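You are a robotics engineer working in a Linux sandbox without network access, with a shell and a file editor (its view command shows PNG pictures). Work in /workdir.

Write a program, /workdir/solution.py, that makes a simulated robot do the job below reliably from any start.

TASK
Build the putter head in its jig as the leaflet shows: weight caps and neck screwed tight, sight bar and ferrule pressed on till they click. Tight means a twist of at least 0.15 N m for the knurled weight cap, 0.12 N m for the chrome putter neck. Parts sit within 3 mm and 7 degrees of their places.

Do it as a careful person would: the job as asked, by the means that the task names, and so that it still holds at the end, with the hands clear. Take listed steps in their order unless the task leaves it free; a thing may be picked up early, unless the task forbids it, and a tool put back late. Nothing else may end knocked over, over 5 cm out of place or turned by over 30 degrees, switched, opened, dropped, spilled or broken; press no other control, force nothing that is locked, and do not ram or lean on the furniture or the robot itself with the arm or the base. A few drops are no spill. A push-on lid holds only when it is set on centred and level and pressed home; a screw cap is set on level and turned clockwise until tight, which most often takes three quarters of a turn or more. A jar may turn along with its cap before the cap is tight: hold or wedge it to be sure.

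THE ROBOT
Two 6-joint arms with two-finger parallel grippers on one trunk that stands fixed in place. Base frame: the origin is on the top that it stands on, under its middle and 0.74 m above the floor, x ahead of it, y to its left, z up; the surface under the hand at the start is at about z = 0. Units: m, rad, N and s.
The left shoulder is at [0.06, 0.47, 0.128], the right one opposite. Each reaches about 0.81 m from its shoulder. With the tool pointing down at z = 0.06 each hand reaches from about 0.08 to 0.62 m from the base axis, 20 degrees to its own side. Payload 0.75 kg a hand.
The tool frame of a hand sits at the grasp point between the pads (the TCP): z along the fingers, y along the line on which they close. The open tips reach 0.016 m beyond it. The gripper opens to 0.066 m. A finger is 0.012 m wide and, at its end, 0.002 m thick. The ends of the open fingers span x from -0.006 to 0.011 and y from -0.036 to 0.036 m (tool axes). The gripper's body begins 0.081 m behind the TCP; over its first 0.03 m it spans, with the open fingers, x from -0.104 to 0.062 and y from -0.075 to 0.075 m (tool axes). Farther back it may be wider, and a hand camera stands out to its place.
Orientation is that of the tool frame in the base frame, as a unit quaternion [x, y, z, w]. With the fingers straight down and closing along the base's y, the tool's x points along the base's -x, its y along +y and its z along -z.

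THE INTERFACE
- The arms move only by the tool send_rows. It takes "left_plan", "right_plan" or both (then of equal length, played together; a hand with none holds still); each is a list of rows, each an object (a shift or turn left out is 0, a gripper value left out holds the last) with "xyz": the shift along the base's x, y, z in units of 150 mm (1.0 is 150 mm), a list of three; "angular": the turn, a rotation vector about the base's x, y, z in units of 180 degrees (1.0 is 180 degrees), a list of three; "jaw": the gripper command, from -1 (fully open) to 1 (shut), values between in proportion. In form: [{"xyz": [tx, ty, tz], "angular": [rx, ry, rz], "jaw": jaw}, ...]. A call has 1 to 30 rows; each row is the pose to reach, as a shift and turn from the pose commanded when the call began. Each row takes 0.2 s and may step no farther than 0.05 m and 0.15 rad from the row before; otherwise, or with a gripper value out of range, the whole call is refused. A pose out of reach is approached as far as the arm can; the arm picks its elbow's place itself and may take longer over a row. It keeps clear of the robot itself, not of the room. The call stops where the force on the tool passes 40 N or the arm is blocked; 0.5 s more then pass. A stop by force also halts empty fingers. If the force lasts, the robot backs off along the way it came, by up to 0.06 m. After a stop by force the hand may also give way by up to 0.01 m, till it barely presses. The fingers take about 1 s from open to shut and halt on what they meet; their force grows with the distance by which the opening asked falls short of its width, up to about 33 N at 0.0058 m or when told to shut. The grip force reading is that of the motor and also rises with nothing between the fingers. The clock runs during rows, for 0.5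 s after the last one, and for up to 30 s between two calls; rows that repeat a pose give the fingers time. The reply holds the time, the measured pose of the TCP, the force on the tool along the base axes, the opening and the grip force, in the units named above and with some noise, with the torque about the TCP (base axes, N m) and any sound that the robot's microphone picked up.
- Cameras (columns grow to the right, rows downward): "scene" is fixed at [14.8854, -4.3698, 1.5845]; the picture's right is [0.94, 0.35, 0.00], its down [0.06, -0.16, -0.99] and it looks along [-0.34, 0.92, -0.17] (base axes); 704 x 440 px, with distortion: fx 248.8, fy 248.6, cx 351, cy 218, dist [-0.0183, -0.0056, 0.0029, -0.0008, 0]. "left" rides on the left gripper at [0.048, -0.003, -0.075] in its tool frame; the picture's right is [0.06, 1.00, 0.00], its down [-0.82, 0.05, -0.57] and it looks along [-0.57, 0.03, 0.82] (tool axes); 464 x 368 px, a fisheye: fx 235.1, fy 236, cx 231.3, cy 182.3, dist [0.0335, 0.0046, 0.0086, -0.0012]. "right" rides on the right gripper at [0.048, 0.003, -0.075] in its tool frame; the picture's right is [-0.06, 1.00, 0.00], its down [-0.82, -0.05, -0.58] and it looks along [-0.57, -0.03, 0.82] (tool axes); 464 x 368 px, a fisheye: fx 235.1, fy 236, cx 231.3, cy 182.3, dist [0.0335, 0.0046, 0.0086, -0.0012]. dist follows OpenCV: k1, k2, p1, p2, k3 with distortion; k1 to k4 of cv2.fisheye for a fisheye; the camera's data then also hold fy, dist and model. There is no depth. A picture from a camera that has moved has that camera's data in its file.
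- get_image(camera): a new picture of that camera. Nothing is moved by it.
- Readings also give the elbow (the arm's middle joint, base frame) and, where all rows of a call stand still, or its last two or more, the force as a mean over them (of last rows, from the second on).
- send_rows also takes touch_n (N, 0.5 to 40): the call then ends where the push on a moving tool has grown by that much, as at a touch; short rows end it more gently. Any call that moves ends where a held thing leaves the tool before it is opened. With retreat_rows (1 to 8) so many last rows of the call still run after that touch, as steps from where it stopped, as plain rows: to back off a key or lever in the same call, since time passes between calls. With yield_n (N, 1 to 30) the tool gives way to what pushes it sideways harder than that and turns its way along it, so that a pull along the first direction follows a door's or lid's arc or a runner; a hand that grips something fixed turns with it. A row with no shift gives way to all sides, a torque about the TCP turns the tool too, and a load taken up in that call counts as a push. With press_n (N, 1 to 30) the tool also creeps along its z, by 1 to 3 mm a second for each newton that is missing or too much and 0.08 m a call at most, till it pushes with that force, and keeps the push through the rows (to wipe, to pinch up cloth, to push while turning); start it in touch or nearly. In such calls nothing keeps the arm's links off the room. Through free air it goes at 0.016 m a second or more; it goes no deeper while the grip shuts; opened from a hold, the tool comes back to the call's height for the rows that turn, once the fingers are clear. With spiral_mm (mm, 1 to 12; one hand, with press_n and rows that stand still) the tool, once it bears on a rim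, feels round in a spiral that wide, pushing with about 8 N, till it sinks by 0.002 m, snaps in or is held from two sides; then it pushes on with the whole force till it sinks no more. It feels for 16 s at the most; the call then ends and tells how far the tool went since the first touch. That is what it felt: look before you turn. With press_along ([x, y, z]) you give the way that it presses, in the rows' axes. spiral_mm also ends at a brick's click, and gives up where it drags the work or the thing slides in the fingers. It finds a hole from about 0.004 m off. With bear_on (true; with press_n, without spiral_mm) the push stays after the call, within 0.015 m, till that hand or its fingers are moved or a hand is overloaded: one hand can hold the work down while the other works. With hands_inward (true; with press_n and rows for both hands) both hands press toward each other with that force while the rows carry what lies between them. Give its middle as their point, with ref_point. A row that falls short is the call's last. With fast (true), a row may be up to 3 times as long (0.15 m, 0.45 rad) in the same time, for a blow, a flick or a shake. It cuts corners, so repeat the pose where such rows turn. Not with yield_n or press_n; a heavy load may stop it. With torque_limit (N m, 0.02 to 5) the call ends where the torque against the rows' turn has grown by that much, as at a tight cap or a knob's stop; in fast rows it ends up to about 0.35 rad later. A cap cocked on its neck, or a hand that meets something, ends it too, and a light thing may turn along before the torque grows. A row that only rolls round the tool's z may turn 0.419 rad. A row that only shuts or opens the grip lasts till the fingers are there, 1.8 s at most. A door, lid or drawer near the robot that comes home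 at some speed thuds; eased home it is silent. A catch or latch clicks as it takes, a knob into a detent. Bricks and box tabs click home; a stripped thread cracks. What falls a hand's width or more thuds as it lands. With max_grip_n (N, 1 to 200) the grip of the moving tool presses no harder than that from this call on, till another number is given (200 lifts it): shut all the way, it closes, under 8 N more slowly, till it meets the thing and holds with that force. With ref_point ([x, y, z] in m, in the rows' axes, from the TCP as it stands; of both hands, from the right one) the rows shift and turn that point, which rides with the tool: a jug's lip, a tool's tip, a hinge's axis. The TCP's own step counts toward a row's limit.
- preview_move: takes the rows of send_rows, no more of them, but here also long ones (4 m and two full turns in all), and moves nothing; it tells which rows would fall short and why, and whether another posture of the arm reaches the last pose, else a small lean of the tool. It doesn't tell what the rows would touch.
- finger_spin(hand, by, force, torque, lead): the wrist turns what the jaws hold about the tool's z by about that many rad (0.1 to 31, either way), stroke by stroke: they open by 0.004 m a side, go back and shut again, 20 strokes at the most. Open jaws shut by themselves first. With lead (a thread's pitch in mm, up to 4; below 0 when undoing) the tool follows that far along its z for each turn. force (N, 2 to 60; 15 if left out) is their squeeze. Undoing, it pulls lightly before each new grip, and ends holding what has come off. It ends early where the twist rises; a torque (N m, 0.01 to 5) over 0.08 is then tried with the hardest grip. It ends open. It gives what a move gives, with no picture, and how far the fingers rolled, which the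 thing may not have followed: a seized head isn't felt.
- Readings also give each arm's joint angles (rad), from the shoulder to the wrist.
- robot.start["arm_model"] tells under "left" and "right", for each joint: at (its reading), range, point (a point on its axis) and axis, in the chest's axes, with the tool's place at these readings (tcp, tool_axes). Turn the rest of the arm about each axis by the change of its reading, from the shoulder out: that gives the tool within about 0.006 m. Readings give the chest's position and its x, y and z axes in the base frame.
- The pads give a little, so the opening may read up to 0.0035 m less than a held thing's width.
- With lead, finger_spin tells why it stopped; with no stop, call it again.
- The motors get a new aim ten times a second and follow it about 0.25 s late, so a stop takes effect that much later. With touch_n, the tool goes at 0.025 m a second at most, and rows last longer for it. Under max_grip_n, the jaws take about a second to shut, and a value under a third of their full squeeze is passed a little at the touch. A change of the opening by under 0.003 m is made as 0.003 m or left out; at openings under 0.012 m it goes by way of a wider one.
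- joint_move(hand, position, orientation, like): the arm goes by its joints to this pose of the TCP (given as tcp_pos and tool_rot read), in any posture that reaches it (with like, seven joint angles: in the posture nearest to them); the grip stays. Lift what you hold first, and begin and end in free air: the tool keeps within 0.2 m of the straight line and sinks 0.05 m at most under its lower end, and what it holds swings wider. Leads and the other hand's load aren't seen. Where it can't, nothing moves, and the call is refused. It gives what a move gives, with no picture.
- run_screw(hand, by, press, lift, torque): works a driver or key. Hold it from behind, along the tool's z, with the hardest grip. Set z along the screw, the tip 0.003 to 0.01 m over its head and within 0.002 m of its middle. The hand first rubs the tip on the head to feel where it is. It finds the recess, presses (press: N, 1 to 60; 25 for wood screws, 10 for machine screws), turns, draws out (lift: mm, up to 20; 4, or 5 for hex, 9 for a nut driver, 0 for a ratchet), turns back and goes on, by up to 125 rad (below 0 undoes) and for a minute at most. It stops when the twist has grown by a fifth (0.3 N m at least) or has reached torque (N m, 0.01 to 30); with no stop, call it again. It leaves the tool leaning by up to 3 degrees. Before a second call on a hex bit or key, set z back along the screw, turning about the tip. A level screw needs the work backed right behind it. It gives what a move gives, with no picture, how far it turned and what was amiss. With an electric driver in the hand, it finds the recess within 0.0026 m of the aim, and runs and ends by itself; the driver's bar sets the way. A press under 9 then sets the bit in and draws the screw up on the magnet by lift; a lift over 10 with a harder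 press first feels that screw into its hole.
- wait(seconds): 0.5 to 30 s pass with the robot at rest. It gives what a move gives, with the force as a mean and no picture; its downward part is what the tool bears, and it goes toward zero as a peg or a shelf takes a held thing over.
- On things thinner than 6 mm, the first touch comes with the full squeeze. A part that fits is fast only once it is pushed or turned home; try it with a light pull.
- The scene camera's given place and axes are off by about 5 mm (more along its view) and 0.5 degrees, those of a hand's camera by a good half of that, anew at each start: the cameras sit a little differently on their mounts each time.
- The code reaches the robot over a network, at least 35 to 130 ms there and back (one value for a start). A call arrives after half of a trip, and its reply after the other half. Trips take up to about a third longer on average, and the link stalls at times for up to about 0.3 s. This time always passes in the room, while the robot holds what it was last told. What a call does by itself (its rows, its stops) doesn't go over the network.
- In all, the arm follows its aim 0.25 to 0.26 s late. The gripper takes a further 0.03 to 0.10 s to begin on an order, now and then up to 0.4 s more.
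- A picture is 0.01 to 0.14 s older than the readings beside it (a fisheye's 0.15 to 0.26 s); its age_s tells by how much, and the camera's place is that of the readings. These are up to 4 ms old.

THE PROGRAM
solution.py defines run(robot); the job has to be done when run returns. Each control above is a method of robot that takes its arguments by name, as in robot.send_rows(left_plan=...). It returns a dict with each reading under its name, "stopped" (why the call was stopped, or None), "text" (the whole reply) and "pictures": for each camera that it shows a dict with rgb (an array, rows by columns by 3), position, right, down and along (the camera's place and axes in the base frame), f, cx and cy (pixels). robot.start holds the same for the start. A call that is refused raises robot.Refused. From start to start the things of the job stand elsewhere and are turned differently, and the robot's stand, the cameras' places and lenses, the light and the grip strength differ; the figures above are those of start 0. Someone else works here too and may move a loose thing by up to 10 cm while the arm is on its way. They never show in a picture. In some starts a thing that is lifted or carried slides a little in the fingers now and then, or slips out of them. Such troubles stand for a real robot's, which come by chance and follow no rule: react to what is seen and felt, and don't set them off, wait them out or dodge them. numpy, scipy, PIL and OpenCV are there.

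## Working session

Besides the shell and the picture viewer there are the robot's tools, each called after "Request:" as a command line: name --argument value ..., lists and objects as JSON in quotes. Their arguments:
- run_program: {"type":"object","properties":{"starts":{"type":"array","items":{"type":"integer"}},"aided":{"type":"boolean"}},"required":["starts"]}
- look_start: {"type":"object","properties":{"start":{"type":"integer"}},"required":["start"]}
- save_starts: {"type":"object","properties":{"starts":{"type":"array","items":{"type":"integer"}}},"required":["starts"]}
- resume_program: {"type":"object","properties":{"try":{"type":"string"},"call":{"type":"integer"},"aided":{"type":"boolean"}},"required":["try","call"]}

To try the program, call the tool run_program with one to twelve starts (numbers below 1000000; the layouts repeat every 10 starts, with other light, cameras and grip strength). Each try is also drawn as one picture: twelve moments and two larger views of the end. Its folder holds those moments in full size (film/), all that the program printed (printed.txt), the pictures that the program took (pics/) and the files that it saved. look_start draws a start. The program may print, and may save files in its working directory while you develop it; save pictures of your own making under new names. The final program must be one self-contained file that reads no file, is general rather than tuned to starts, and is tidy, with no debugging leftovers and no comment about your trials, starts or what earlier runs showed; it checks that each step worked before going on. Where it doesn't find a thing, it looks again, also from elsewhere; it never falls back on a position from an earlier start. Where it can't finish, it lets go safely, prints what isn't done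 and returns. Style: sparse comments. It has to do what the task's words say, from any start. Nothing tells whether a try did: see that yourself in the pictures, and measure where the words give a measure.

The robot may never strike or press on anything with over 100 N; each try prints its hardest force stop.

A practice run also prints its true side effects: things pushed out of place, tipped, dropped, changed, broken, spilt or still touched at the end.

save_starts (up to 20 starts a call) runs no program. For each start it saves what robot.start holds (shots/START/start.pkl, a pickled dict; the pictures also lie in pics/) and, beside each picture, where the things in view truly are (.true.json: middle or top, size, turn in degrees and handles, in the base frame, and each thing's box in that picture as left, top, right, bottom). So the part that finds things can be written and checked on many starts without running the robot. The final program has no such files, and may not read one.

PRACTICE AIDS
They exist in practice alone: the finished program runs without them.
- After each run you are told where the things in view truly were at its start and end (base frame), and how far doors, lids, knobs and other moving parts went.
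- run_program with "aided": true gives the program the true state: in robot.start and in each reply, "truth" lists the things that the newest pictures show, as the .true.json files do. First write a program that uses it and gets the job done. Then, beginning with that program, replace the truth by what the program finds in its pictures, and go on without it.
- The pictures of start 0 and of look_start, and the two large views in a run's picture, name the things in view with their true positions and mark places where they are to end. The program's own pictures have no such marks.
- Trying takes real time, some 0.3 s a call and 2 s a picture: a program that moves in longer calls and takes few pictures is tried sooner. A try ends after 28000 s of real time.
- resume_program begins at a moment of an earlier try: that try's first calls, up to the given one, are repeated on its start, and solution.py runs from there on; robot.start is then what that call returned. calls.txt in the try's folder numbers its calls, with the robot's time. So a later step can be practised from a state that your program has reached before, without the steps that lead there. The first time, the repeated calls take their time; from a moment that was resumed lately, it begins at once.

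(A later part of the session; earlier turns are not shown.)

```bash
cd /workdir && cat src/f_cell.py
```

```text
# ---------------------------------------------------------------- ways to hold each part

# Where the fingertips go in the part's frame (mm), the heading of the closing line (degrees), the width there.
GRIPS = {
    "frame": [((0, -12, 7), 0, 13.6)],
    "damper": [((0, 0, 8), 90, 10), ((0, 0, 8), 0, 40)],
    "face insert": [((0, 0, 15), 90, 4)],
    "brass ring": [((0, 0, 2), 0, 26)],
    "red ring": [((0, 0, 2), 0, 26)],
    "weight cap": [((0, 0, 3), 0, 24)],
    "crown plate": [((0, 24, 1), 0, 34)],
    "sight bar": [((0, 0, 5), 0, 10), ((0, 0, 5), 90, 54)],
    "neck": [((0, 0, 3), 0, 16)],
    "ferrule": [((0, 0, 5), 0, 14)],
}
# The turns (degrees about x, y) by which a part can come to lie otherwise than upright.
LYING = {"damper": [(90, 0)], "face insert": [(90, 0)], "sight bar": [(0, 90), (0, -90), (0, 180)],
         "brass ring": [(90, 0)], "red ring": [(90, 0)], "weight cap": [(90, 0), (180, 0)],
         "neck": [(0, 93.6)], "ferrule": [(90, 0), (180, 0)]}
LEANING = {"brass ring": [(45, 0)], "red ring": [(45, 0)], "weight cap": [(45, 0), (135, 0)]}
# How well the parts that are hard to make out show at best, where others reach 1.
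FAINT = {"frame": 0.7, "weight cap": 0.55, "neck": 0.5}
UPRIGHT = (0, 0)
REVERSIBLE = ("damper", "face insert", "sight bar")
SCREWED = ("weight cap", "neck")
LEANS, TIPPING = (0, -12, 12, -20, 20, -28, 28, -35, 35, -42, 42), (-40, -44, 48)
STEEP = 25  # from this lean on, the camera looks too level to tell how far off a gripped part lies
HOVER, LOOKOUT = 0.045, 0.33


class Hold:
    """The tool's pose in the frame of the part that it grips."""

    def __init__(self, T, width, lean, cost):
        self.T, self.width, self.lean = T, width, lean
        self.cost = cost + 0.08 * abs(lean) + 0.5 * (lean > 0) + 0.7 * (lean != 0)


def pointing(closing, lean):
    """Fingers down, closing along a heading; a positive lean lowers the camera's side (degrees)."""
    return rot(UP * (closing - 90) * DEG) @ rot([0, -lean * DEG, 0]) @ DOWN


def holds(name, leans=LEANS, grips=None):
    found = []
    for k, (tips, closing, width) in enumerate(grips or GRIPS[name]):
        for flip, lean in product((0,) if name in ROUND else (0, 180), leans):
            R, place = pointing(closing + flip, lean), (np.array(tips) + UP * 5 * abs(np.sin(lean * DEG))) * MM
            found.append(Hold(pose(place - R @ (SCREW_TIPS if name in SCREWED and not lean else TIPS), R), width * MM, lean, 0.7 * k))
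    return found


def middle_holds(part, leans):
    """Holds round the middle of a part, whichever way it lies."""
    body, found = Body(part.name, part.solids, resting(part, posture(part))), []
    for closing in (0, 90, 180, 270):
        axis = rot(UP * closing * DEG)[:, 0]
        for lean, depth in product(leans, (3, 1, -1, -4, -7)):
            R = pointing(closing, lean)
            width, above = (2 * (0.1 - cast([body], body.middle() + R[:, 2] * d * MM + 0.1 * axis, -axis[None])[0][0])
                            for d in (0, min(0, depth - 2)))
            if width < 0.056 and (depth > -2 or above > 0.96 * width):
                T = pose(body.middle() - R @ (TIPS - UP * depth * MM), R)
                found.append(Hold(inv(body.T) @ T, width, lean, 0.4 * (3 - depth)))
    return found


def likenesses(name, T):
    """The poses that are as good as T, with a slight liking for T itself."""
    turns = range(0, 360, 60 if name == "neck" else 30) if name in ROUND else (0, 180) if name in REVERSIBLE else (0,)
    return [(T @ at_mm(0, 0, 0, a), 0.5 * (name in REVERSIBLE and a > 0)) for a in turns]


def postures(part):
    return [UPRIGHT] + LYING.get(part.name, [])


def posture(part):
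    return max(postures(part), key=lambda turn: rot(np.r_[turn, 0] * DEG)[2] @ part.world()[2, :3])


def respun(part):
    """The part's pose; if it is round and on its side, rolled so that it can be tipped about a level axis."""
    T = part.T
    if part.name not in ROUND or abs(T[2, 2]) > 0.95:
        return T
    up = resting(part, LYING[part.name][0])[2]
    return T @ flat(0, 0, 0, np.arctan2(T[2, 1], T[2, 0]) - np.arctan2(up[1], up[0]))


def resting(body, turn=UPRIGHT):
    """The body's pose when it lies turned like this on the table, with its middle over the origin."""
    R = rot(np.r_[turn, 0] * DEG)
    P = body.corners @ R.T
    return pose(-np.r_[(P.min(0) + P.max(0))[:2] / 2, P[:, 2].min()], R)


# ---------------------------------------------------------------- the work cell

class Cell:
    """The arms among the things on the table: where these are, and how to get about."""

    def __init__(self, robot):
        self.robot, self.kit = robot, Kit()
        self.arms = [Arm(robot, side, robot.start) for side in ("right", "left")]
        self.fixtures = [self.kit.leaflet, Body("mast", [Cylinder(0, 0, 57, 0, 700, BLACK)])]
        self.bases = [Body("base", [Cylinder(0, 0, 115, 0, 25, BLACK)], flat(*arm.chain.shoulder[:2])) for arm in self.arms]
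        self.landmarks = self.kit.stands + [self.kit.plate]
        self.bearings = Bearings(self.arms, self.landmarks)
        self.missing, self.unconfirmed, self.strays, self.mirages, self.tried = set(), set(), set(), [], []

    def busy(self):
        return min(self.arms, key=lambda arm: arm.parked)

    def things(self, *but):
        return [b for b in self.kit.bodies if b not in self.missing and b not in but]

    def scene(self, arm):
        return self.things() + [self.kit.leaflet] + arm.bodies

    def family(self, body):
        return [b for b in self.things() if b.rides_on(body)]

    def obstacles(self, *but):
        return self.things(*but) + self.fixtures + self.bases

    def overviews(self):
        """The scene camera's picture, then the hands' from high up and to all sides; each with what stands in its way."""
        pic = self.robot.get_image(camera="scene")["pictures"]["scene"]
        yield View(pic, Body("camera", [], camera_pose(pic))), []
        for arm in self.arms:
            arm.believe()
            arm.line(arm.reachable(raised(arm.tool.T, LOOKOUT - arm.tool.T[2, 3]), 0.04), opening=WIDEST)
            arm.follow([arm.angles(pose((0.33, arm.chain.shoulder[1], LOOKOUT), DOWN))])
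        for arm in self.arms:
            aside, arm.parked = arm.q, False
            q = arm.angles(pose((0.3, 0.4 * arm.chain.shoulder[1], LOOKOUT), DOWN))
            for roll in (2.4, 0.8, -0.8, -2.4):
                arm.follow([np.r_[q[:5], roll]], hold=2)
                yield arm.still(arm.look())
            arm.follow([aside])

    def search(self, stands):
        """Finds stands anywhere on the table, each with all that is on it; returns the pictures that it took."""
        best, shots = {stand: Match(stand.T, 0.4, None) for stand in stands}, []
        for view, hand in self.overviews():
            shots.append((view, hand))
            plan = Plan(view, hand, (0.3, 0), np.array([0.42, 0.7]), 0.004, 0.01)
            for stand in stands:
                family, spread = self.family(stand), sigma(6, 6, rz=5) + bool(hand) * sigma(8, 8, 8, 3, 3)
                for stand.T in sightings(plan, family, np.arange(0, 360, 7.5) * DEG, 4):
                    match = fit(view, family + hand, family, stand, spread, reaches=(7, 4, 2))
                    match.share *= plan.pick(plan.seen, apply(match.T, stand.corners)[None]).mean() ** 0.5
                    match.T = levelled(match.T, view.eye())
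                    note("search", len(shots), stand.name, match.share, show(match.T))  # dev
                    best[stand] = max(best[stand], match, key=lambda m: m.share)
                stand.T = best[stand].T
            if min(match.share for match in best.values()) > 0.55 and not hand:
                break
        for stand, match in best.items():
            if match.spread is None:
                raise Failed(f"the {stand.name} is nowhere to be seen")
        return shots

    def survey(self):
        """Finds everything, and makes sure from close by which way round the jig stands."""
        kit, plans = self.kit, []
        for arm in self.arms:
            arm.calibrate(self.robot.start["pictures"][arm.side])
        shots = self.search(kit.stands)
        SHOTS[:] = [(v.camera.T.copy(), [b.T for b in h]) for v, h in shots]  # dev
        for view, hand in shots:
            if hand:
                match = fit(view, kit.bodies + hand, kit.bodies, view.camera, sigma(6, 6, 6, 3, 3, 3), reaches=(10, 7, 4, 2))
                view.camera.T = match.T
                note("camera", match.share)  # dev
            if not hand or match.share > 0.4:
                plans.append(Plan(view, kit.bodies + hand, (0.45, 0), np.array([0.6, 0.8]), 0.005))
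        kit.leaflet.T = leaflet_pose(plans, kit.jig.T[:2, 3])
        note("leaflet", show(kit.leaflet.T))  # dev
        arm, T = self.vantage(kit.jig.T[:3, 3], 0.0)
        self.travel(arm, T, WIDEST)
        view, ways = arm.look(), []
        for kit.jig.T in (kit.jig.T, kit.jig.T @ at_mm(0, 0, 0, 180)):
            ways.append((self.bearing(arm, view, kit.jig).share, kit.jig.T))
        note("ways", [w[0] for w in ways])  # dev
        kit.jig.T = max(ways, key=lambda way: way[0])[1]
        kit.leaflet.attach(kit.jig)
        if not self.orient(arm, view, kit.jig):
            raise Failed("the jig isn't found")

    # ------------------------------------------------------------ planning

    def nearby(self, T, *but):
        return [b for b in self.obstacles(*but) if b in self.fixtures or norm(b.world()[:2, 3] - T[:2, 3]) < 0.3]

    def effort(self, arm, T, width, part, stretch=6 * MM):
        """How awkward it is to come down to this tool pose; infinite where it can't be done."""
        spare = min(arm.chain.spare(T), arm.chain.spare(raised(T, HOVER)))
        q = arm.angles(T) if spare > stretch else None
        if q is None or abs(q[5]) > 2.8 or q[4] < 0.25:
            return np.inf
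        fingers, hand, links = arm.room(q, width + 5 * MM, self.nearby(T, part))
        own = norm((apply(T, PALM_POINTS) - arm.chain.shoulder)[:, :2]).min() - 0.083
        if fingers < 0.3 * MM or hand < -3 * MM or links < -20 * MM or own < 0:
            return np.inf
        failures = sum(norm(gap(T, old) * [1, 1, 1, 0.03, 0.03, 0.03]) < 0.006 for old in self.tried)
        tight = sum(3 * max(0, 1 - d / 0.03) ** 2 for d in (min(hand, links), spare, 2 * own)) + 20 * (links < -10 * MM)
        return 2 / (1 + fingers / MM) + tight + 0.2 * q[5] ** 2 + 2 * failures

    def easiest(self, arm, hold, part, poses):
        return min(((self.effort(arm, T @ hold.T, hold.width, part) + cost, T) for T, cost in poses), key=lambda c: c[0])

    def carry_plan(self, part, choices, starts, ends, limit=np.inf):
        """The cost, arm, hold, start and end of the easiest carry from one of some poses to one of some others."""
        best = (limit,)
        for hold, arm in product(sorted(choices, key=lambda h: h.cost), self.arms) if ends else ():
            if hold.cost < best[0]:
                first, start = self.easiest(arm, hold, part, starts)
                if hold.cost + first < best[0]:
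                    second, end = self.easiest(arm, hold, part, ends)
                    if hold.cost + first + second < best[0]:
                        best = (hold.cost + first + second, arm, hold, start, end)
        return best

    def free_spots(self, part, arms, count=3, ample=0.04):
        """Bare places on the table that these arms reach."""
        P = np.array([(x, y, 0.004) for x in np.arange(0.06, 0.5, 0.02) for y in np.arange(-0.4, 0.4, 0.02)])
        size = norm(apply(resting(part, posture(part)), part.corners)[:, :2]).max()
        room = np.min([b.distance(P) for b in self.obstacles(part)], axis=0) - size
        spare = np.min([[arm.chain.spare(pose(p + UP * HOVER, DOWN)) for p in P] for arm in arms], axis=0)
        score = np.minimum(room, ample) + np.minimum(spare, ample) - 0.1 * norm(P - self.kit.jig.T[:3, 3])
        score[(room < 0.012) | (self.fixtures[1].distance(P) < 0.1)] = -np.inf
        spots = []
        while len(spots) < count and score.max() > -np.inf:
            spots.append(P[score.argmax()] * [1, 1, 0])
            score[norm(P - spots[-1]) < 0.05] = -np.inf
        return spots

    def next_carry(self, part, goal):
        """The arm, hold, start and end of the next carry, and whether it ends at the goal or on the table."""
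        turn, direct = posture(part), False
        starts = likenesses(part.name, part.world())[:None if part.name in ROUND and max(turn) % 180 == 0 else 1]
        steady = part.parent in (None, self.kit.board, self.kit.rest) and tilt_of(part.world()) < 2 * DEG
        if turn != UPRIGHT:
            plan = self.tipping_plan(part, starts, turn)
        elif steady or part is self.kit.insert:
            plan, direct = self.placing_plan(part, starts, goal)
        else:
            plan = None
        if not plan and turn == UPRIGHT and part is not self.kit.insert:
            spots = sum((self.free_spots(part, [arm], 2) for arm in self.arms), [])
            ends = [(flat(*P, yaw * DEG) @ resting(part), 0) for P in spots for yaw in range(0, 360, 45)]
            plan, direct = self.carry_plan(part, holds(part.name) + middle_holds(part, LEANS[:5]), starts, ends)[1:], False
        if not plan:
            raise Failed(f"no arm reaches the {part.name} and its place")
        note("plan", part.name, turn, plan[0].side, "lean", plan[1].lean, "w", plan[1].width / MM, direct, show(plan[2] @ plan[1].T), show(plan[3] @ plan[1].T))  # dev
        return *plan, direct

    def placing_plan(self, part, starts, goal):
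        """The carry to the goal, or the first of two by way of the table where that is much easier."""
        choices, ends = holds(part.name), likenesses(part.name, goal)
        cost, *plan = self.carry_plan(part, choices, starts, ends)
        direct = True
        for P in self.free_spots(part, self.arms) if cost > 5 and part is not self.kit.insert else ():
            for yaw in (0,) if part.name in ROUND else (0, 90, 180, 270):
                stop = likenesses(part.name, flat(*P, yaw_of(goal) + yaw * DEG) @ resting(part))[:len(starts)]
                second = self.carry_plan(part, choices, stop, ends, cost - 3)
                first = self.carry_plan(part, choices, starts, stop, cost - 3 - second[0]) if len(second) > 1 else second
                if len(first) > 1:
                    cost, plan, direct = first[0] + second[0] + 3, first[1:], False
        return plan, direct

    def tipping_plan(self, part, starts, turn):
        """The carry that tips a fallen part a quarter turn toward upright, or takes it to where there is room for that."""
        after = resting(part, tuple(a // 2 for a in turn) if max(turn) == 180 else UPRIGHT)
        spots = sum((self.free_spots(part, [arm], 3, 0.09) for arm in self.arms), [])
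        places = [flat(*P, yaw * DEG) for P in spots for yaw in range(0, 360, 30)]
        tipping = [h for h in middle_holds(part, TIPPING) if (after @ h.T)[2, 2] < -0.5]
        cost, *plan = self.carry_plan(part, tipping, starts, [(raised(T @ after, MM), 4 * norm((T - self.kit.jig.T)[:2, 3])) for T in places], 18)
        if plan or not tipping:
            return plan
        stops = [T @ resting(part, turn) for T in places]
        ready = [self.carry_plan(part, tipping, [(T, 0)], [(raised(T, 0.02), 0)], 30)[0] for T in stops]
        ends = sorted(zip(stops, ready), key=lambda end: end[1])[:12]
        return self.carry_plan(part, middle_holds(part, LEANS[:7]), starts, ends)[1:]

    # ------------------------------------------------------------ moving about

    def climb(self, arm, q):
        """Joint angles from q straight up, till the hand and its load are above all that stands close by."""
        T, P = arm.pose(q), arm.outline(q, arm.width)[0][0]
        low = np.vstack([P[P[:, 2] < P[:, 2].min() + 0.015], apply(T, TIPS)])
        tops = np.vstack([apply(b.world(), b.corners) for b in self.things(arm.held)])
        close = norm(tops[:, None, :2] - low[:, :2]).min(1) < 0.02
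        need, path = tops[close, 2].max(initial=0) + 0.008 - low[:, 2].min(), [q]
        for dz in np.arange(0.01, need + 0.009, 0.01):
            step = arm.angles(arm.reachable(raised(T, dz)), path[-1])
            path += [] if step is None else [step]
        return path

    def route(self, arm, goal):
        """Joint angles from here to the goal's, lifted so that the hand clears everything on the way."""
        up, down = self.climb(arm, arm.q), self.climb(arm, goal)[::-1]
        begin, end, things, best = up[-1], down[0], self.obstacles(arm.held), (-np.inf, None)
        for lift, pull in ((0, 0), (0.015, 0), (0.03, 0), (0.06, 0.03), (0.1, 0.06), (0.16, 0.1), (0.24, 0.12)):
            path = []
            for k in np.linspace(0, 1, int(np.abs(end - begin).max() / 0.1) + 5)[1:-1]:
                step = begin + k * (end - begin)
                T, arch = arm.pose(step), min(1.0, 4 * k, 4 * (1 - k))
                T[2, 3] = max(T[2, 3], arm.pose(begin)[2, 3] * (1 - k) + arm.pose(end)[2, 3] * k) + lift * arch
                T[:3, 3] += unit((arm.chain.shoulder - T[:3, 3]) * [1, 1, 0]) * pull * arch
                lifted = arm.angles(arm.reachable(T), step)
                path.append(step if lifted is None else lifted)
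            checks = np.vstack([np.linspace(a, b, 3)[1:] for a, b in zip([begin] + path, path + [end])])
            room = np.array([arm.room(c, arm.width, things) for c in checks])
            margin = (room - np.minimum(0.02, np.linspace(room[0], room[-1], len(room)) - 0.004)).min()
            if margin > best[0]:
                best = (margin, path)
            if margin >= 0:
                break
        note("route", arm.side, lift, best[0] / MM, room.min() / MM, len(up), len(down))  # dev
        if best[0] < -8 * MM:
            raise Barred(f"the {arm.side} arm has no free way")
        return up[1:] + best[1] + down

    def travel(self, arm, goal, opening=None):
        other = self.arms[arm is self.arms[0]]
        if not other.parked:
            self.park(other)
        if norm(goal[:3, 3] - arm.tool.T[:3, 3]) > 0.06:
            arm.believe()
        q, arm.parked = arm.angles(arm.reachable(goal)), False
        if q is None:
            raise Failed(f"the {arm.side} arm can't reach")
        arm.follow(self.route(arm, q), opening=opening, hold=2)

    def park(self, arm):
        outward = np.sign(arm.chain.shoulder[1])
        T = pose(arm.chain.shoulder * [1, 1, 0] + [0.27, 0.1 * outward, 0.2], rot(UP * 0.35 * outward) @ DOWN)
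        arm.follow(self.route(arm, arm.angles(T)))
        arm.parked = True

    # ------------------------------------------------------------ seeing

    def landmark(self, P):
        """The thing on the table, if any, that an arm can take its bearings from near this point."""
        lying = [b for b in self.landmarks if b.parent is None and b not in self.missing]
        nearest = min(lying, key=lambda b: b.distance(P))
        return nearest if nearest.distance(P) < 0.06 else None

    def bearing(self, arm, view, stand):
        """The tool's pose as told by a stand in its picture."""
        marks, scene, spread = self.family(stand), self.scene(arm), self.bearings.spread(arm, stand)
        match = fit(view, scene, marks, arm.tool, spread, reaches=(5, 3, 2))
        if match.share < 0.45 or np.trace(spread[:3, :3]) > 0.005 ** 2:
            nudges = grid(x=(30, 3), y=(30, 3), z=(8, 4), rz=(6, 3))
            match = best_fit(view, scene, marks, arm.tool, spread + sigma(8, 8, rz=2), nudges, (8, 5, 3, 2), 0.04)
        return match

    def orient(self, arm, view, stand):
        """Corrects the arm's pose by a stand in its picture; tells whether the stand was seen."""
        match = self.bearing(arm, view, stand)
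        note("orient", arm.side, stand.name, match.share, show6(gap(match.T, arm.tool.T)), "global", show6(gap(match.T, arm.chain.pose(arm.q + arm.offset))))  # dev
        if match.share > 0.35:
            self.bearings.update(arm, stand, match)
        return match.share > 0.35

    def locate(self, arm, part, reach):
        """Looks where a part is thought to lie and corrects its place."""
        view, stand = arm.look(), self.landmark(part.middle())
        seen = self.orient(arm, view, stand) if stand else False
        if stand in (self.kit.board, self.kit.rest) and not seen and reach > 20:
            arm.rise(0.08)
            self.park(arm)
            self.search([stand])
            self.bearings.forget(stand)
            raise Failed(f"the {stand.name} has been moved")
        if stand is not part:
            nudges = grid(x=(reach, 1 + reach / 48), y=(reach, 1 + reach / 48))
            match = best_fit(view, self.scene(arm), [part], part, sigma(2, 2, rz=3), nudges, loyalty=0.1)
            note("locate", part.name, match.share, show6(gap(match.T, part.T)))  # dev
            far = norm(gap(match.T, part.T)[:3]) > 0.012
            seen = match.share > (0.42 if tilt_of(part.world()) < 20 * DEG else 0.3) + 0.15 * far
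            part.T = match.T if seen else part.T
        snap(arm, "locate " + part.name)  # dev
        return seen

    def check_hold(self, arm, view):
        """Corrects the held part's pose for any sliding in the fingers, which is mostly downward."""
        part, scene = arm.held, self.scene(arm)
        swing = 0.2 if part.name in ROUND and part is not self.kit.neck else 3
        down = np.r_[-arm.tool.T[2, :3], 0, 0, 0]
        nudges = grid(z=(8, 1), ry=(15, 3) if swing > 1 else 0)
        nudges = nudges * [1, 1, 0, 1, 1, 1] + np.outer(nudges[:, 2], down)
        spread = sigma(0.1 * swing, 0.3, 0, 0.2, swing, 0.2) + np.outer(down, down) * MM ** 2
        match = best_fit(view, scene, [part], part, spread, nudges, loyalty=0.1)
        note("hold", part.name, match.share, show6(gap(match.T, part.T)), arm.width / MM)  # dev
        if match.share < 0.45:
            nudges = grid(x=(6, 1), z=(8, 1), ry=(15, 3) if swing > 1 else 0)
            far = [fit(view, scene, [part], part, spread + np.outer(down, down) * 0.015 ** 2, nudged(part.T, down * d))
                   for d in np.arange(0.01, np.ptp(part.corners[:, 2]) / 2, 0.003)]
            slid = max(far + [best_fit(view, scene, [part], part, sigma(2, 0.3, 3, 0.3, 2 * swing, 0.3), nudges)], key=lambda m: m.share)
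            note(" slid?", slid.share, show6(gap(slid.T, part.T)))  # dev
            match = slid if slid.share > match.share + 0.15 else match
        part.T = match.T if match.share > 0.35 else part.T

    def vantage(self, centre, heading, ahead=0.04, height=0.1):
        """An arm and a tool pose from which its camera looks down on a point."""
        options = []
        for arm, turn, lean, back in product(self.arms, np.arange(-180, 180, 30) * DEG, (0, 20 * DEG), (0, 0.05, 0.1)):
            inward = unit((arm.chain.shoulder - centre) * [1, 1, 0])
            T = flat(*centre[:2] + back * inward[:2], height, turn) @ pose((ahead - 0.2 * lean, 0, 0), pointing(90, lean / DEG))
            cost = self.effort(arm, raised(T, -0.02), WIDEST, None) + 30 * back + 2 * lean
            options.append((cost + 1.5 * abs(wrap(turn - heading)) + 2 * arm.parked, arm, T))
        cost, arm, T = min(options, key=lambda o: o[0])
        return (arm, T) if cost < 20 else (None, None)

    def shot(self, centre, turn, *place):
        """A picture of a point with the hand turned on by an angle, and the hand as it stood then; None if out of reach."""
        arm, T = self.vantage(centre, yaw_of(self.busy().tool.T @ pose(R=DOWN)) + turn * DEG, *place)
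        if arm is None:
            return None
        try:
            self.travel(arm, T, WIDEST)
        except Barred:
            return None
        view, stand = arm.look(), self.landmark(centre * [1, 1, 0])
        if stand:
            self.orient(arm, view, stand)
        view, hand = arm.still(view)
        for body in [view.camera] + hand:
            body.attach(stand)
        snap(arm, "shot")  # dev
        return view, hand + self.fixtures + self.bases

    def guesses(self, shot, part, centre, half):
        """Poses in which a part would cover the likeliest patches of a picture, round a point."""
        (view, hiders), things, found = shot, self.things(), []
        plan = Plan(view, hiders, centre, half, 0.0012, 0.015, things + hiders)
        for turn in postures(part) + LEANING.get(part.name, []):
            part.T = resting(part, turn)
            spins = np.arange(0, 1 if part.name in ROUND and max(turn) % 180 == 0 else 360, 12) * DEG
            rise = UP * 1.5 * part.middle()[2]
            for part.T in sightings(plan, [part], spins, 3, 0.2):
                seen = part.middle() * [1, 1, 0] + UP * plan.z
                ray = unit(seen - view.eye())
                foot = view.eye() - rise + ray * cast(things, view.eye() - rise, ray[None])[0]
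                part.T = pose(foot - seen * [1, 1, 0]) @ part.T
                found += beds(part, things, view.eye())
        return found

    def likelihood(self, shot, part, reach):
        """Fits a missing part to a picture near where it is put; tells how well it is seen there."""
        view, scene, part.T = shot[0], self.things() + shot[1], respun(part)
        tilt = np.clip(20 * norm(part.T[2, :3] - resting(part, posture(part))[2, :3]) - 0.4, 0, 10)
        nudges = grid(x=(reach, 1), y=(reach, 1), rz=(8, 4) if reach > 4 else 0)
        spread = sigma(reach, reach, tilt / 4, tilt, tilt, 2 * reach)
        part.T = best_fit(view, scene + [part], [part], part, spread, nudges, (5, 3, 2), 0).T
        part.T = respun(part)
        core = 0.8 * apply(part.T, part.corners) + 0.2 * part.middle()
        if min(b.distance(core).min() for b in self.obstacles()) < -2.5 * MM:
            return 0.0
        score = new_edges(view, scene, part) * new_colours(view, scene, part) / 0.65 / FAINT.get(part.name, 1)
        score *= 0.4 + 0.6 * view.inside(view.project(core)).mean()
        return score * (0.5 if part in self.kit.caps and wrong_way_round(view, part) else 1)

    def rank(self, shots, part, poses):
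        """Scores and poses, best first, fitted to the first picture and checked in the others."""
        ranked = []
        for part.T in poses:
            scores, T, middle = [self.likelihood(shots[0], part, 6)], part.T, part.middle()
            for shot in shots[1:] if scores[0] > 0.2 else ():
                scores.append(self.likelihood(shot, part, 4) * np.exp(-0.5 * (norm(part.middle() - middle) / 0.004) ** 2))
                part.T = T
            doubts = sum(norm(middle - P) < 0.004 and posture(part) == turn for P, turn in self.mirages)
            ranked.append((sum(scores) / len(shots) * 0.6 ** doubts * (1 - 0.1 * tilt_of(T) / np.pi), T))
            note("  rank", part.name, posture(part), show(T), middle / MM, scores, doubts)  # dev
        return sorted(ranked, key=lambda r: -r[0])

    def find(self, part, hints=()):
        """Looks for a missing part, first where it was last and then farther off, and confirms it from another side."""
        last, part.parent, best = part.middle() * [1, 1, 0], None, (0.28, None)
        around = [np.array([x, y, 0]) for x in (0.12, 0.3, 0.45) for y in np.arange(-0.6, 0.61, 0.2)]
        around.sort(key=lambda P: norm(P - last))
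        for centre, turn, height in [(last, 0, 0.12), (last, 180, 0.12), (last, 90, 0.15)] + [(P, 0, 0.16) for P in around[:14]]:
            first = self.shot(centre, turn, 0.015, height)
            near = [T for T in hints if norm(T[:2, 3] - centre[:2]) < 0.1]
            ranked = self.rank([first], part, self.guesses(first, part, centre, 0.16) + near) if first else [(0, None)]
            if ranked[0][0] < 0.28:
                continue
            part.T = ranked[0][1]
            centre = part.middle()
            second = self.shot(centre, 120, -0.005, 0.09)
            if second:
                poses = self.guesses(second, part, centre, 0.05) + [T for _, T in ranked[:3]] + near
                ranked = self.rank([second, first], part, poses)
            best = max(best, ranked[0], key=lambda r: r[0])
            part.T = ranked[0][1]  # dev
            note("find", part.name, ranked[0][0], posture(part), show(part.T))  # dev
            snap(self.busy(), "find " + part.name)  # dev
            if best[0] > 0.5:
                break
        if best[1] is None:
            part.T = pose(last)
            raise Failed(f"the {part.name} is nowhere to be seen")
        things, part.T = self.things(), best[1]
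        under = cast(things, part.middle() + UP, -UP[None])[3][0]
        part.attach(things[under] if under >= 0 else None)
        self.missing.discard(part)
        self.unconfirmed.add(part)
        self.strays.add(part)
        if part in self.landmarks:
            self.bearings.forget(part)
```

```bash
cd /workdir && cat tools/calls.py tools/stats.py tools/build.py tools/devtail.py; ls runs | tail -20
```

```text
"""calls.py RUN:START a b : joint angles, tcp, force per call"""
import sys,pickle,glob,numpy as np
np.set_printoptions(suppress=True,linewidth=200,precision=1)
r,s=sys.argv[1].split(':');L=pickle.load(open(f'/workdir/runs/{int(r):03d}_start{s}/log.pkl','rb'))['calls']
for n in range(int(sys.argv[2]),int(sys.argv[3])+1):
    name,k,rep=L[n-1]
    if name!='send_rows': print(n,name);continue
    side='left' if 'left_plan' in k else 'right';rows=k[side+'_plan'];e=rows[-1]
    print(n,side[0],len(rows),'cmd',np.array(e['xyz'])*150,np.array(e['angular'])*180,'jaw',None if 'jaw' not in e else round((1-e['jaw'])*33,1),'| tcp',np.array(rep[side+'_tcp_pos'])*1e3,'q6 %.2f'%rep[side+'_joint angles'][-1],'w %.1f'%(rep[side+'_gripper_width']*1e3),'F',np.array(rep[side+'_ft_force']),'Tz %.2f'%rep[side+'_wrist_torque'][2],'STOP' if rep['stopped'] else '',rep.get('heard') or '')
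"""stats.py RUN [RUN..]: shares and swings by part"""
import sys,re,glob,collections,numpy as np
L=collections.defaultdict(list);H=collections.defaultdict(list);S=collections.defaultdict(list);P=collections.defaultdict(list);T=collections.Counter();RB=[];TW=collections.defaultdict(list)
for f in sum((sorted(glob.glob(f'/workdir/runs/{int(r):03d}_start*/notes.txt')) for r in sys.argv[1:]),[]):
    k=0;swing=0;name=None;bad=False;pr=0
    for l in list(open(f))+['#0 === STEP 99 end']:
        if '=== STEP' in l:
            if name and not bad: S[name].append(abs(swing));P[name].append(pr)
            name=l.split(None,4)[4].strip();k=0;swing=0;bad=False;pr=0
        if 'TROUBLE' in l: bad=True;T[f.split('/')[-2][1:]+' '+l.split(None,2)[2].strip()[:80]]+=1
        if 'PROBE' in l: pr+=1
        if 'rolled back' in l: RB.append([float(x) for x in re.search(r'\[(.*?)\]',l)[1].split()])
        if 'TIGHT' in l: TW[name].append(float(l.split()[2]))
        if bad: continue
        m=re.match(r'#\d+ locate (\D+) ([\d.]+) \[',l)
        if m: L[name,min(k,2)].append(float(m[2]));k+=1
        m=re.match(r'#\d+ hold (\D+) ([\d.]+) \[(.*?)\]',l)
        if m: H[name].append(float(m[2]));swing+=float(m[3].split()[5])
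q=lambda a:'%.2f/%.2f/%.2f'%tuple(np.percentile(a,[0,10,50])) if len(a) else '-'
for n in S: print(f'{n:12s} locate',*[q(L[n,k]) for k in range(3)],'hold',q(H[n]),'swing max %.1f'%max(S[n]),'probes',np.bincount(P[n]))
if RB: print('rolled back z',np.percentile(np.array(RB)[:,2],[0,10,50,100]))
for n in TW: print(n,'tight',np.percentile(TW[n],[0,10,50,100]))
for t,c in T.items(): print(c,t)
"""build.py dev|final [last=N] [resume=RUN:START:STEP] [extra.py ...]"""
import sys,glob,pickle,base64
mode=sys.argv[1] if len(sys.argv)>1 else 'dev'
opt=dict(a.split('=') for a in sys.argv[2:] if '=' in a)
s=''.join(open(f).read() for f in sorted(glob.glob('/workdir/src/*.py')))
if mode=='final':
    s=''.join(l for l in s.splitlines(True) if not l.rstrip().endswith('# dev'))
else:
    s+=open('/workdir/tools/devtail.py').read()
    s+=f"\nLAST = {opt.get('last',99)}\nRESUME = None\n"
    if 'resume' in opt:
        r,st,k=opt['resume'].split(':')
        c=pickle.load(open(f'/workdir/runs/{int(r):03d}_start{st}/log.pkl','rb'))['ckpt'][int(k)]
        s+=f"RESUME = pickle.loads(base64.b64decode({base64.b64encode(pickle.dumps(c))!r}))\n";print('resume at call',c['call'])
    s+=''.join(open(a).read() for a in sys.argv[2:] if '=' not in a)
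compile(s,'solution.py','exec')
open('/workdir/solution.py','w').write(s);print(len(s.splitlines()),'lines')


import pickle, time, traceback, base64
np.set_printoptions(suppress=True, linewidth=200, precision=2)
CALLS, SNAPS, CELL, CKPT, TRUTH = [], [], [], {}, []
SKIP, BUDGET, SHOTS = False, 1500, []


class Spent(BaseException):
    pass


def show(T):
    flip = T[2, 2] < 0
    S = T @ pose(R=DOWN) if flip else T
    return "(%.1f %.1f %.1f y%.1f t%.1f)" % (*(T[:3, 3] / MM), yaw_of(S) / DEG, tilt_of(S) / DEG)


def show6(d):
    return "[%.2f %.2f %.2f | %.2f %.2f %.2f]" % (*(d[:3] / MM), *(d[3:] / DEG))


LOG = open("notes.txt", "w")


def note(*a):
    print("#%d" % len(CALLS), *[("%.2f" % x if isinstance(x, (float, np.floating)) else [round(float(y), 2) for y in x] if isinstance(x, list) else x) for x in a], file=LOG, flush=True)


KEY = {"frame": "frame", "face insert": "insert", "damper": "damper", "brass ring": "brass", "red ring": "red weight", "weight cap": "cap",
       "crown plate": "crown", "sight bar": "sight", "neck": "neck", "ferrule": "ferrule", "peg board": "board", "plate rest": "rest"}


def truth_of(body):
    c = [t for t in TRUTH if KEY.get(body.name, "?") in t["name"]]
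    if not c:
        return "no truth"
    t = min(c, key=lambda t: norm(np.array(t["centre"]) - body.middle()))
    return "true %s yaw %s tilt %s, est-true %s" % (np.array(t["centre"]) / MM, t["yaw"], t["tilt"], ((body.middle() - t["centre"]) / MM).round(1))


def snap(arm, tag):
    c = CELL[0]
    n = max(i for i, k in enumerate(CALLS) if k[0] == "get_image") + 1
    SNAPS.append(dict(n=n, side=arm.side, tag=tag, cam=arm.camera.T.copy(), tool=arm.tool.T.copy(), width=arm.width, q=arm.q.copy(), truth=list(TRUTH),
                      bodies=[b.world().copy() for b in c.kit.bodies + [c.kit.leaflet]], held=c.kit.bodies.index(arm.held) if arm.held else None))
    if TRUTH and CURRENT:
        note("  truth", tag, show(CURRENT[0].world()), truth_of(CURRENT[0]))


class Recorder:
    def __init__(self, robot):
        self.robot, self.start, self.Refused = robot, robot.start, robot.Refused

    def __getattr__(self, name):
        def call(**k):
            if len(CALLS) > BUDGET:
                raise Spent()
            r = getattr(self.robot, name)(**k)
            CALLS.append((name, k, {a: b for a, b in r.items() if a != "pictures"}))
            if r.get("truth"):
                TRUTH[:] = r["truth"]["things"] if isinstance(r["truth"], dict) else r["truth"]
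            extra = [l for l in r["text"].split("\n") if not l.startswith(("time", "left", "right", "chest", "head ", "stops so far")) or "out of reach" in l]
            if name != "get_image" and (extra or r["stopped"]):
                note("REPLY", name, r["stopped"], "|", " / ".join(extra))
            return r
        return call


real_run, real_init, real_install, real_prepare = run, Cell.__init__, Job.install, Job.survey
CURRENT, DONE = [], []
ARM_STATE = ("offset", "shift", "slack", "aim", "parked")


def init(self, robot):
    CELL.append(self)
    if RESUME:
        now, robot.start = robot.start, RESUME["start"]
    real_init(self, robot)
    if RESUME:
        robot.start = now


def state(job):
    B = job.kit.bodies + [job.kit.leaflet]
    start = dict(job.robot.start if not RESUME else RESUME["start"])
    start["pictures"] = {k: {a: b for a, b in p.items() if a != "rgb"} for k, p in start["pictures"].items()}
    start.pop("truth", None)
    return dict(start=start, bodies=[(b.T.copy(), B.index(b.parent) if b.parent in B else None) for b in B], P=job.bearings.P.copy(),
                arms=[({k: np.copy(getattr(a, k)) for k in ARM_STATE}, a.camera.T.copy()) for a in job.arms],
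                missing=[B.index(b) for b in job.missing], done=len(DONE), call=len(CALLS) + (RESUME["call"] if RESUME else 0))


def prepare(job):
    if not RESUME:
        return real_prepare(job)
    B = job.kit.bodies + [job.kit.leaflet]
    for b, (T, p) in zip(B, RESUME["bodies"]):
        b.T, b.parent = T, None if p is None else B[p]
    job.bearings.P, job.missing = RESUME["P"], {B[k] for k in RESUME["missing"]}
    for a, (s, cam) in zip(job.arms, RESUME["arms"]):
        for k in ARM_STATE:
            setattr(a, k, s[k] if s[k].ndim else bool(s[k]))
        a.camera.T = cam
        if a.side + "_tcp_pos" in job.robot.start:
            a.read(job.robot.start)


def install(job, seat):
    if RESUME and len(DONE) < RESUME["done"] or len(DONE) >= LAST:
        return DONE.append(None)
    CKPT[len(DONE)] = state(job)
    pickle.dump(dict(calls=CALLS, snaps=SNAPS, start=job.robot.start, ckpt=CKPT), open("log.pkl", "wb"))
    CURRENT[:] = [seat.part]
    n = len(CALLS)
    note("=== STEP", len(DONE), seat.part.name)
    try:
        real_install(job, seat)
        DONE.append("%s:%d" % (seat.part.name[:5], len(CALLS) - n))
    except (Failed, job.robot.Refused) as e:
        note("STEP FAILED", seat.part.name, e)
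        DONE.append("%s:FAILED" % seat.part.name[:5])
        if not SKIP or seat.part is job.kit.frame:
            raise


Cell.__init__, Job.install, Job.survey = init, install, prepare


def run(robot):
    t = time.process_time()
    try:
        real_run(Recorder(robot))
    except (Exception, Spent):
        note(traceback.format_exc())
        print(traceback.format_exc()[-400:])
    pickle.dump(dict(calls=CALLS, snaps=SNAPS, start=robot.start, ckpt=CKPT, shots=SHOTS), open("log.pkl", "wb"))
    print(*[d for d in DONE if d], "calls", len(CALLS), "pics", sum(c[0] == "get_image" for c in CALLS), "cpu %.0f" % (time.process_time() - t))
022_start223
022_start224
022_start225
022_start227
022_start229
022_start230
022_start240
023_start222
024_start231
024_start232
024_start233
024_start234
024_start235
024_start236
024_start237
024_start238
024_start239
024_start240
024_start250
024_start260
```

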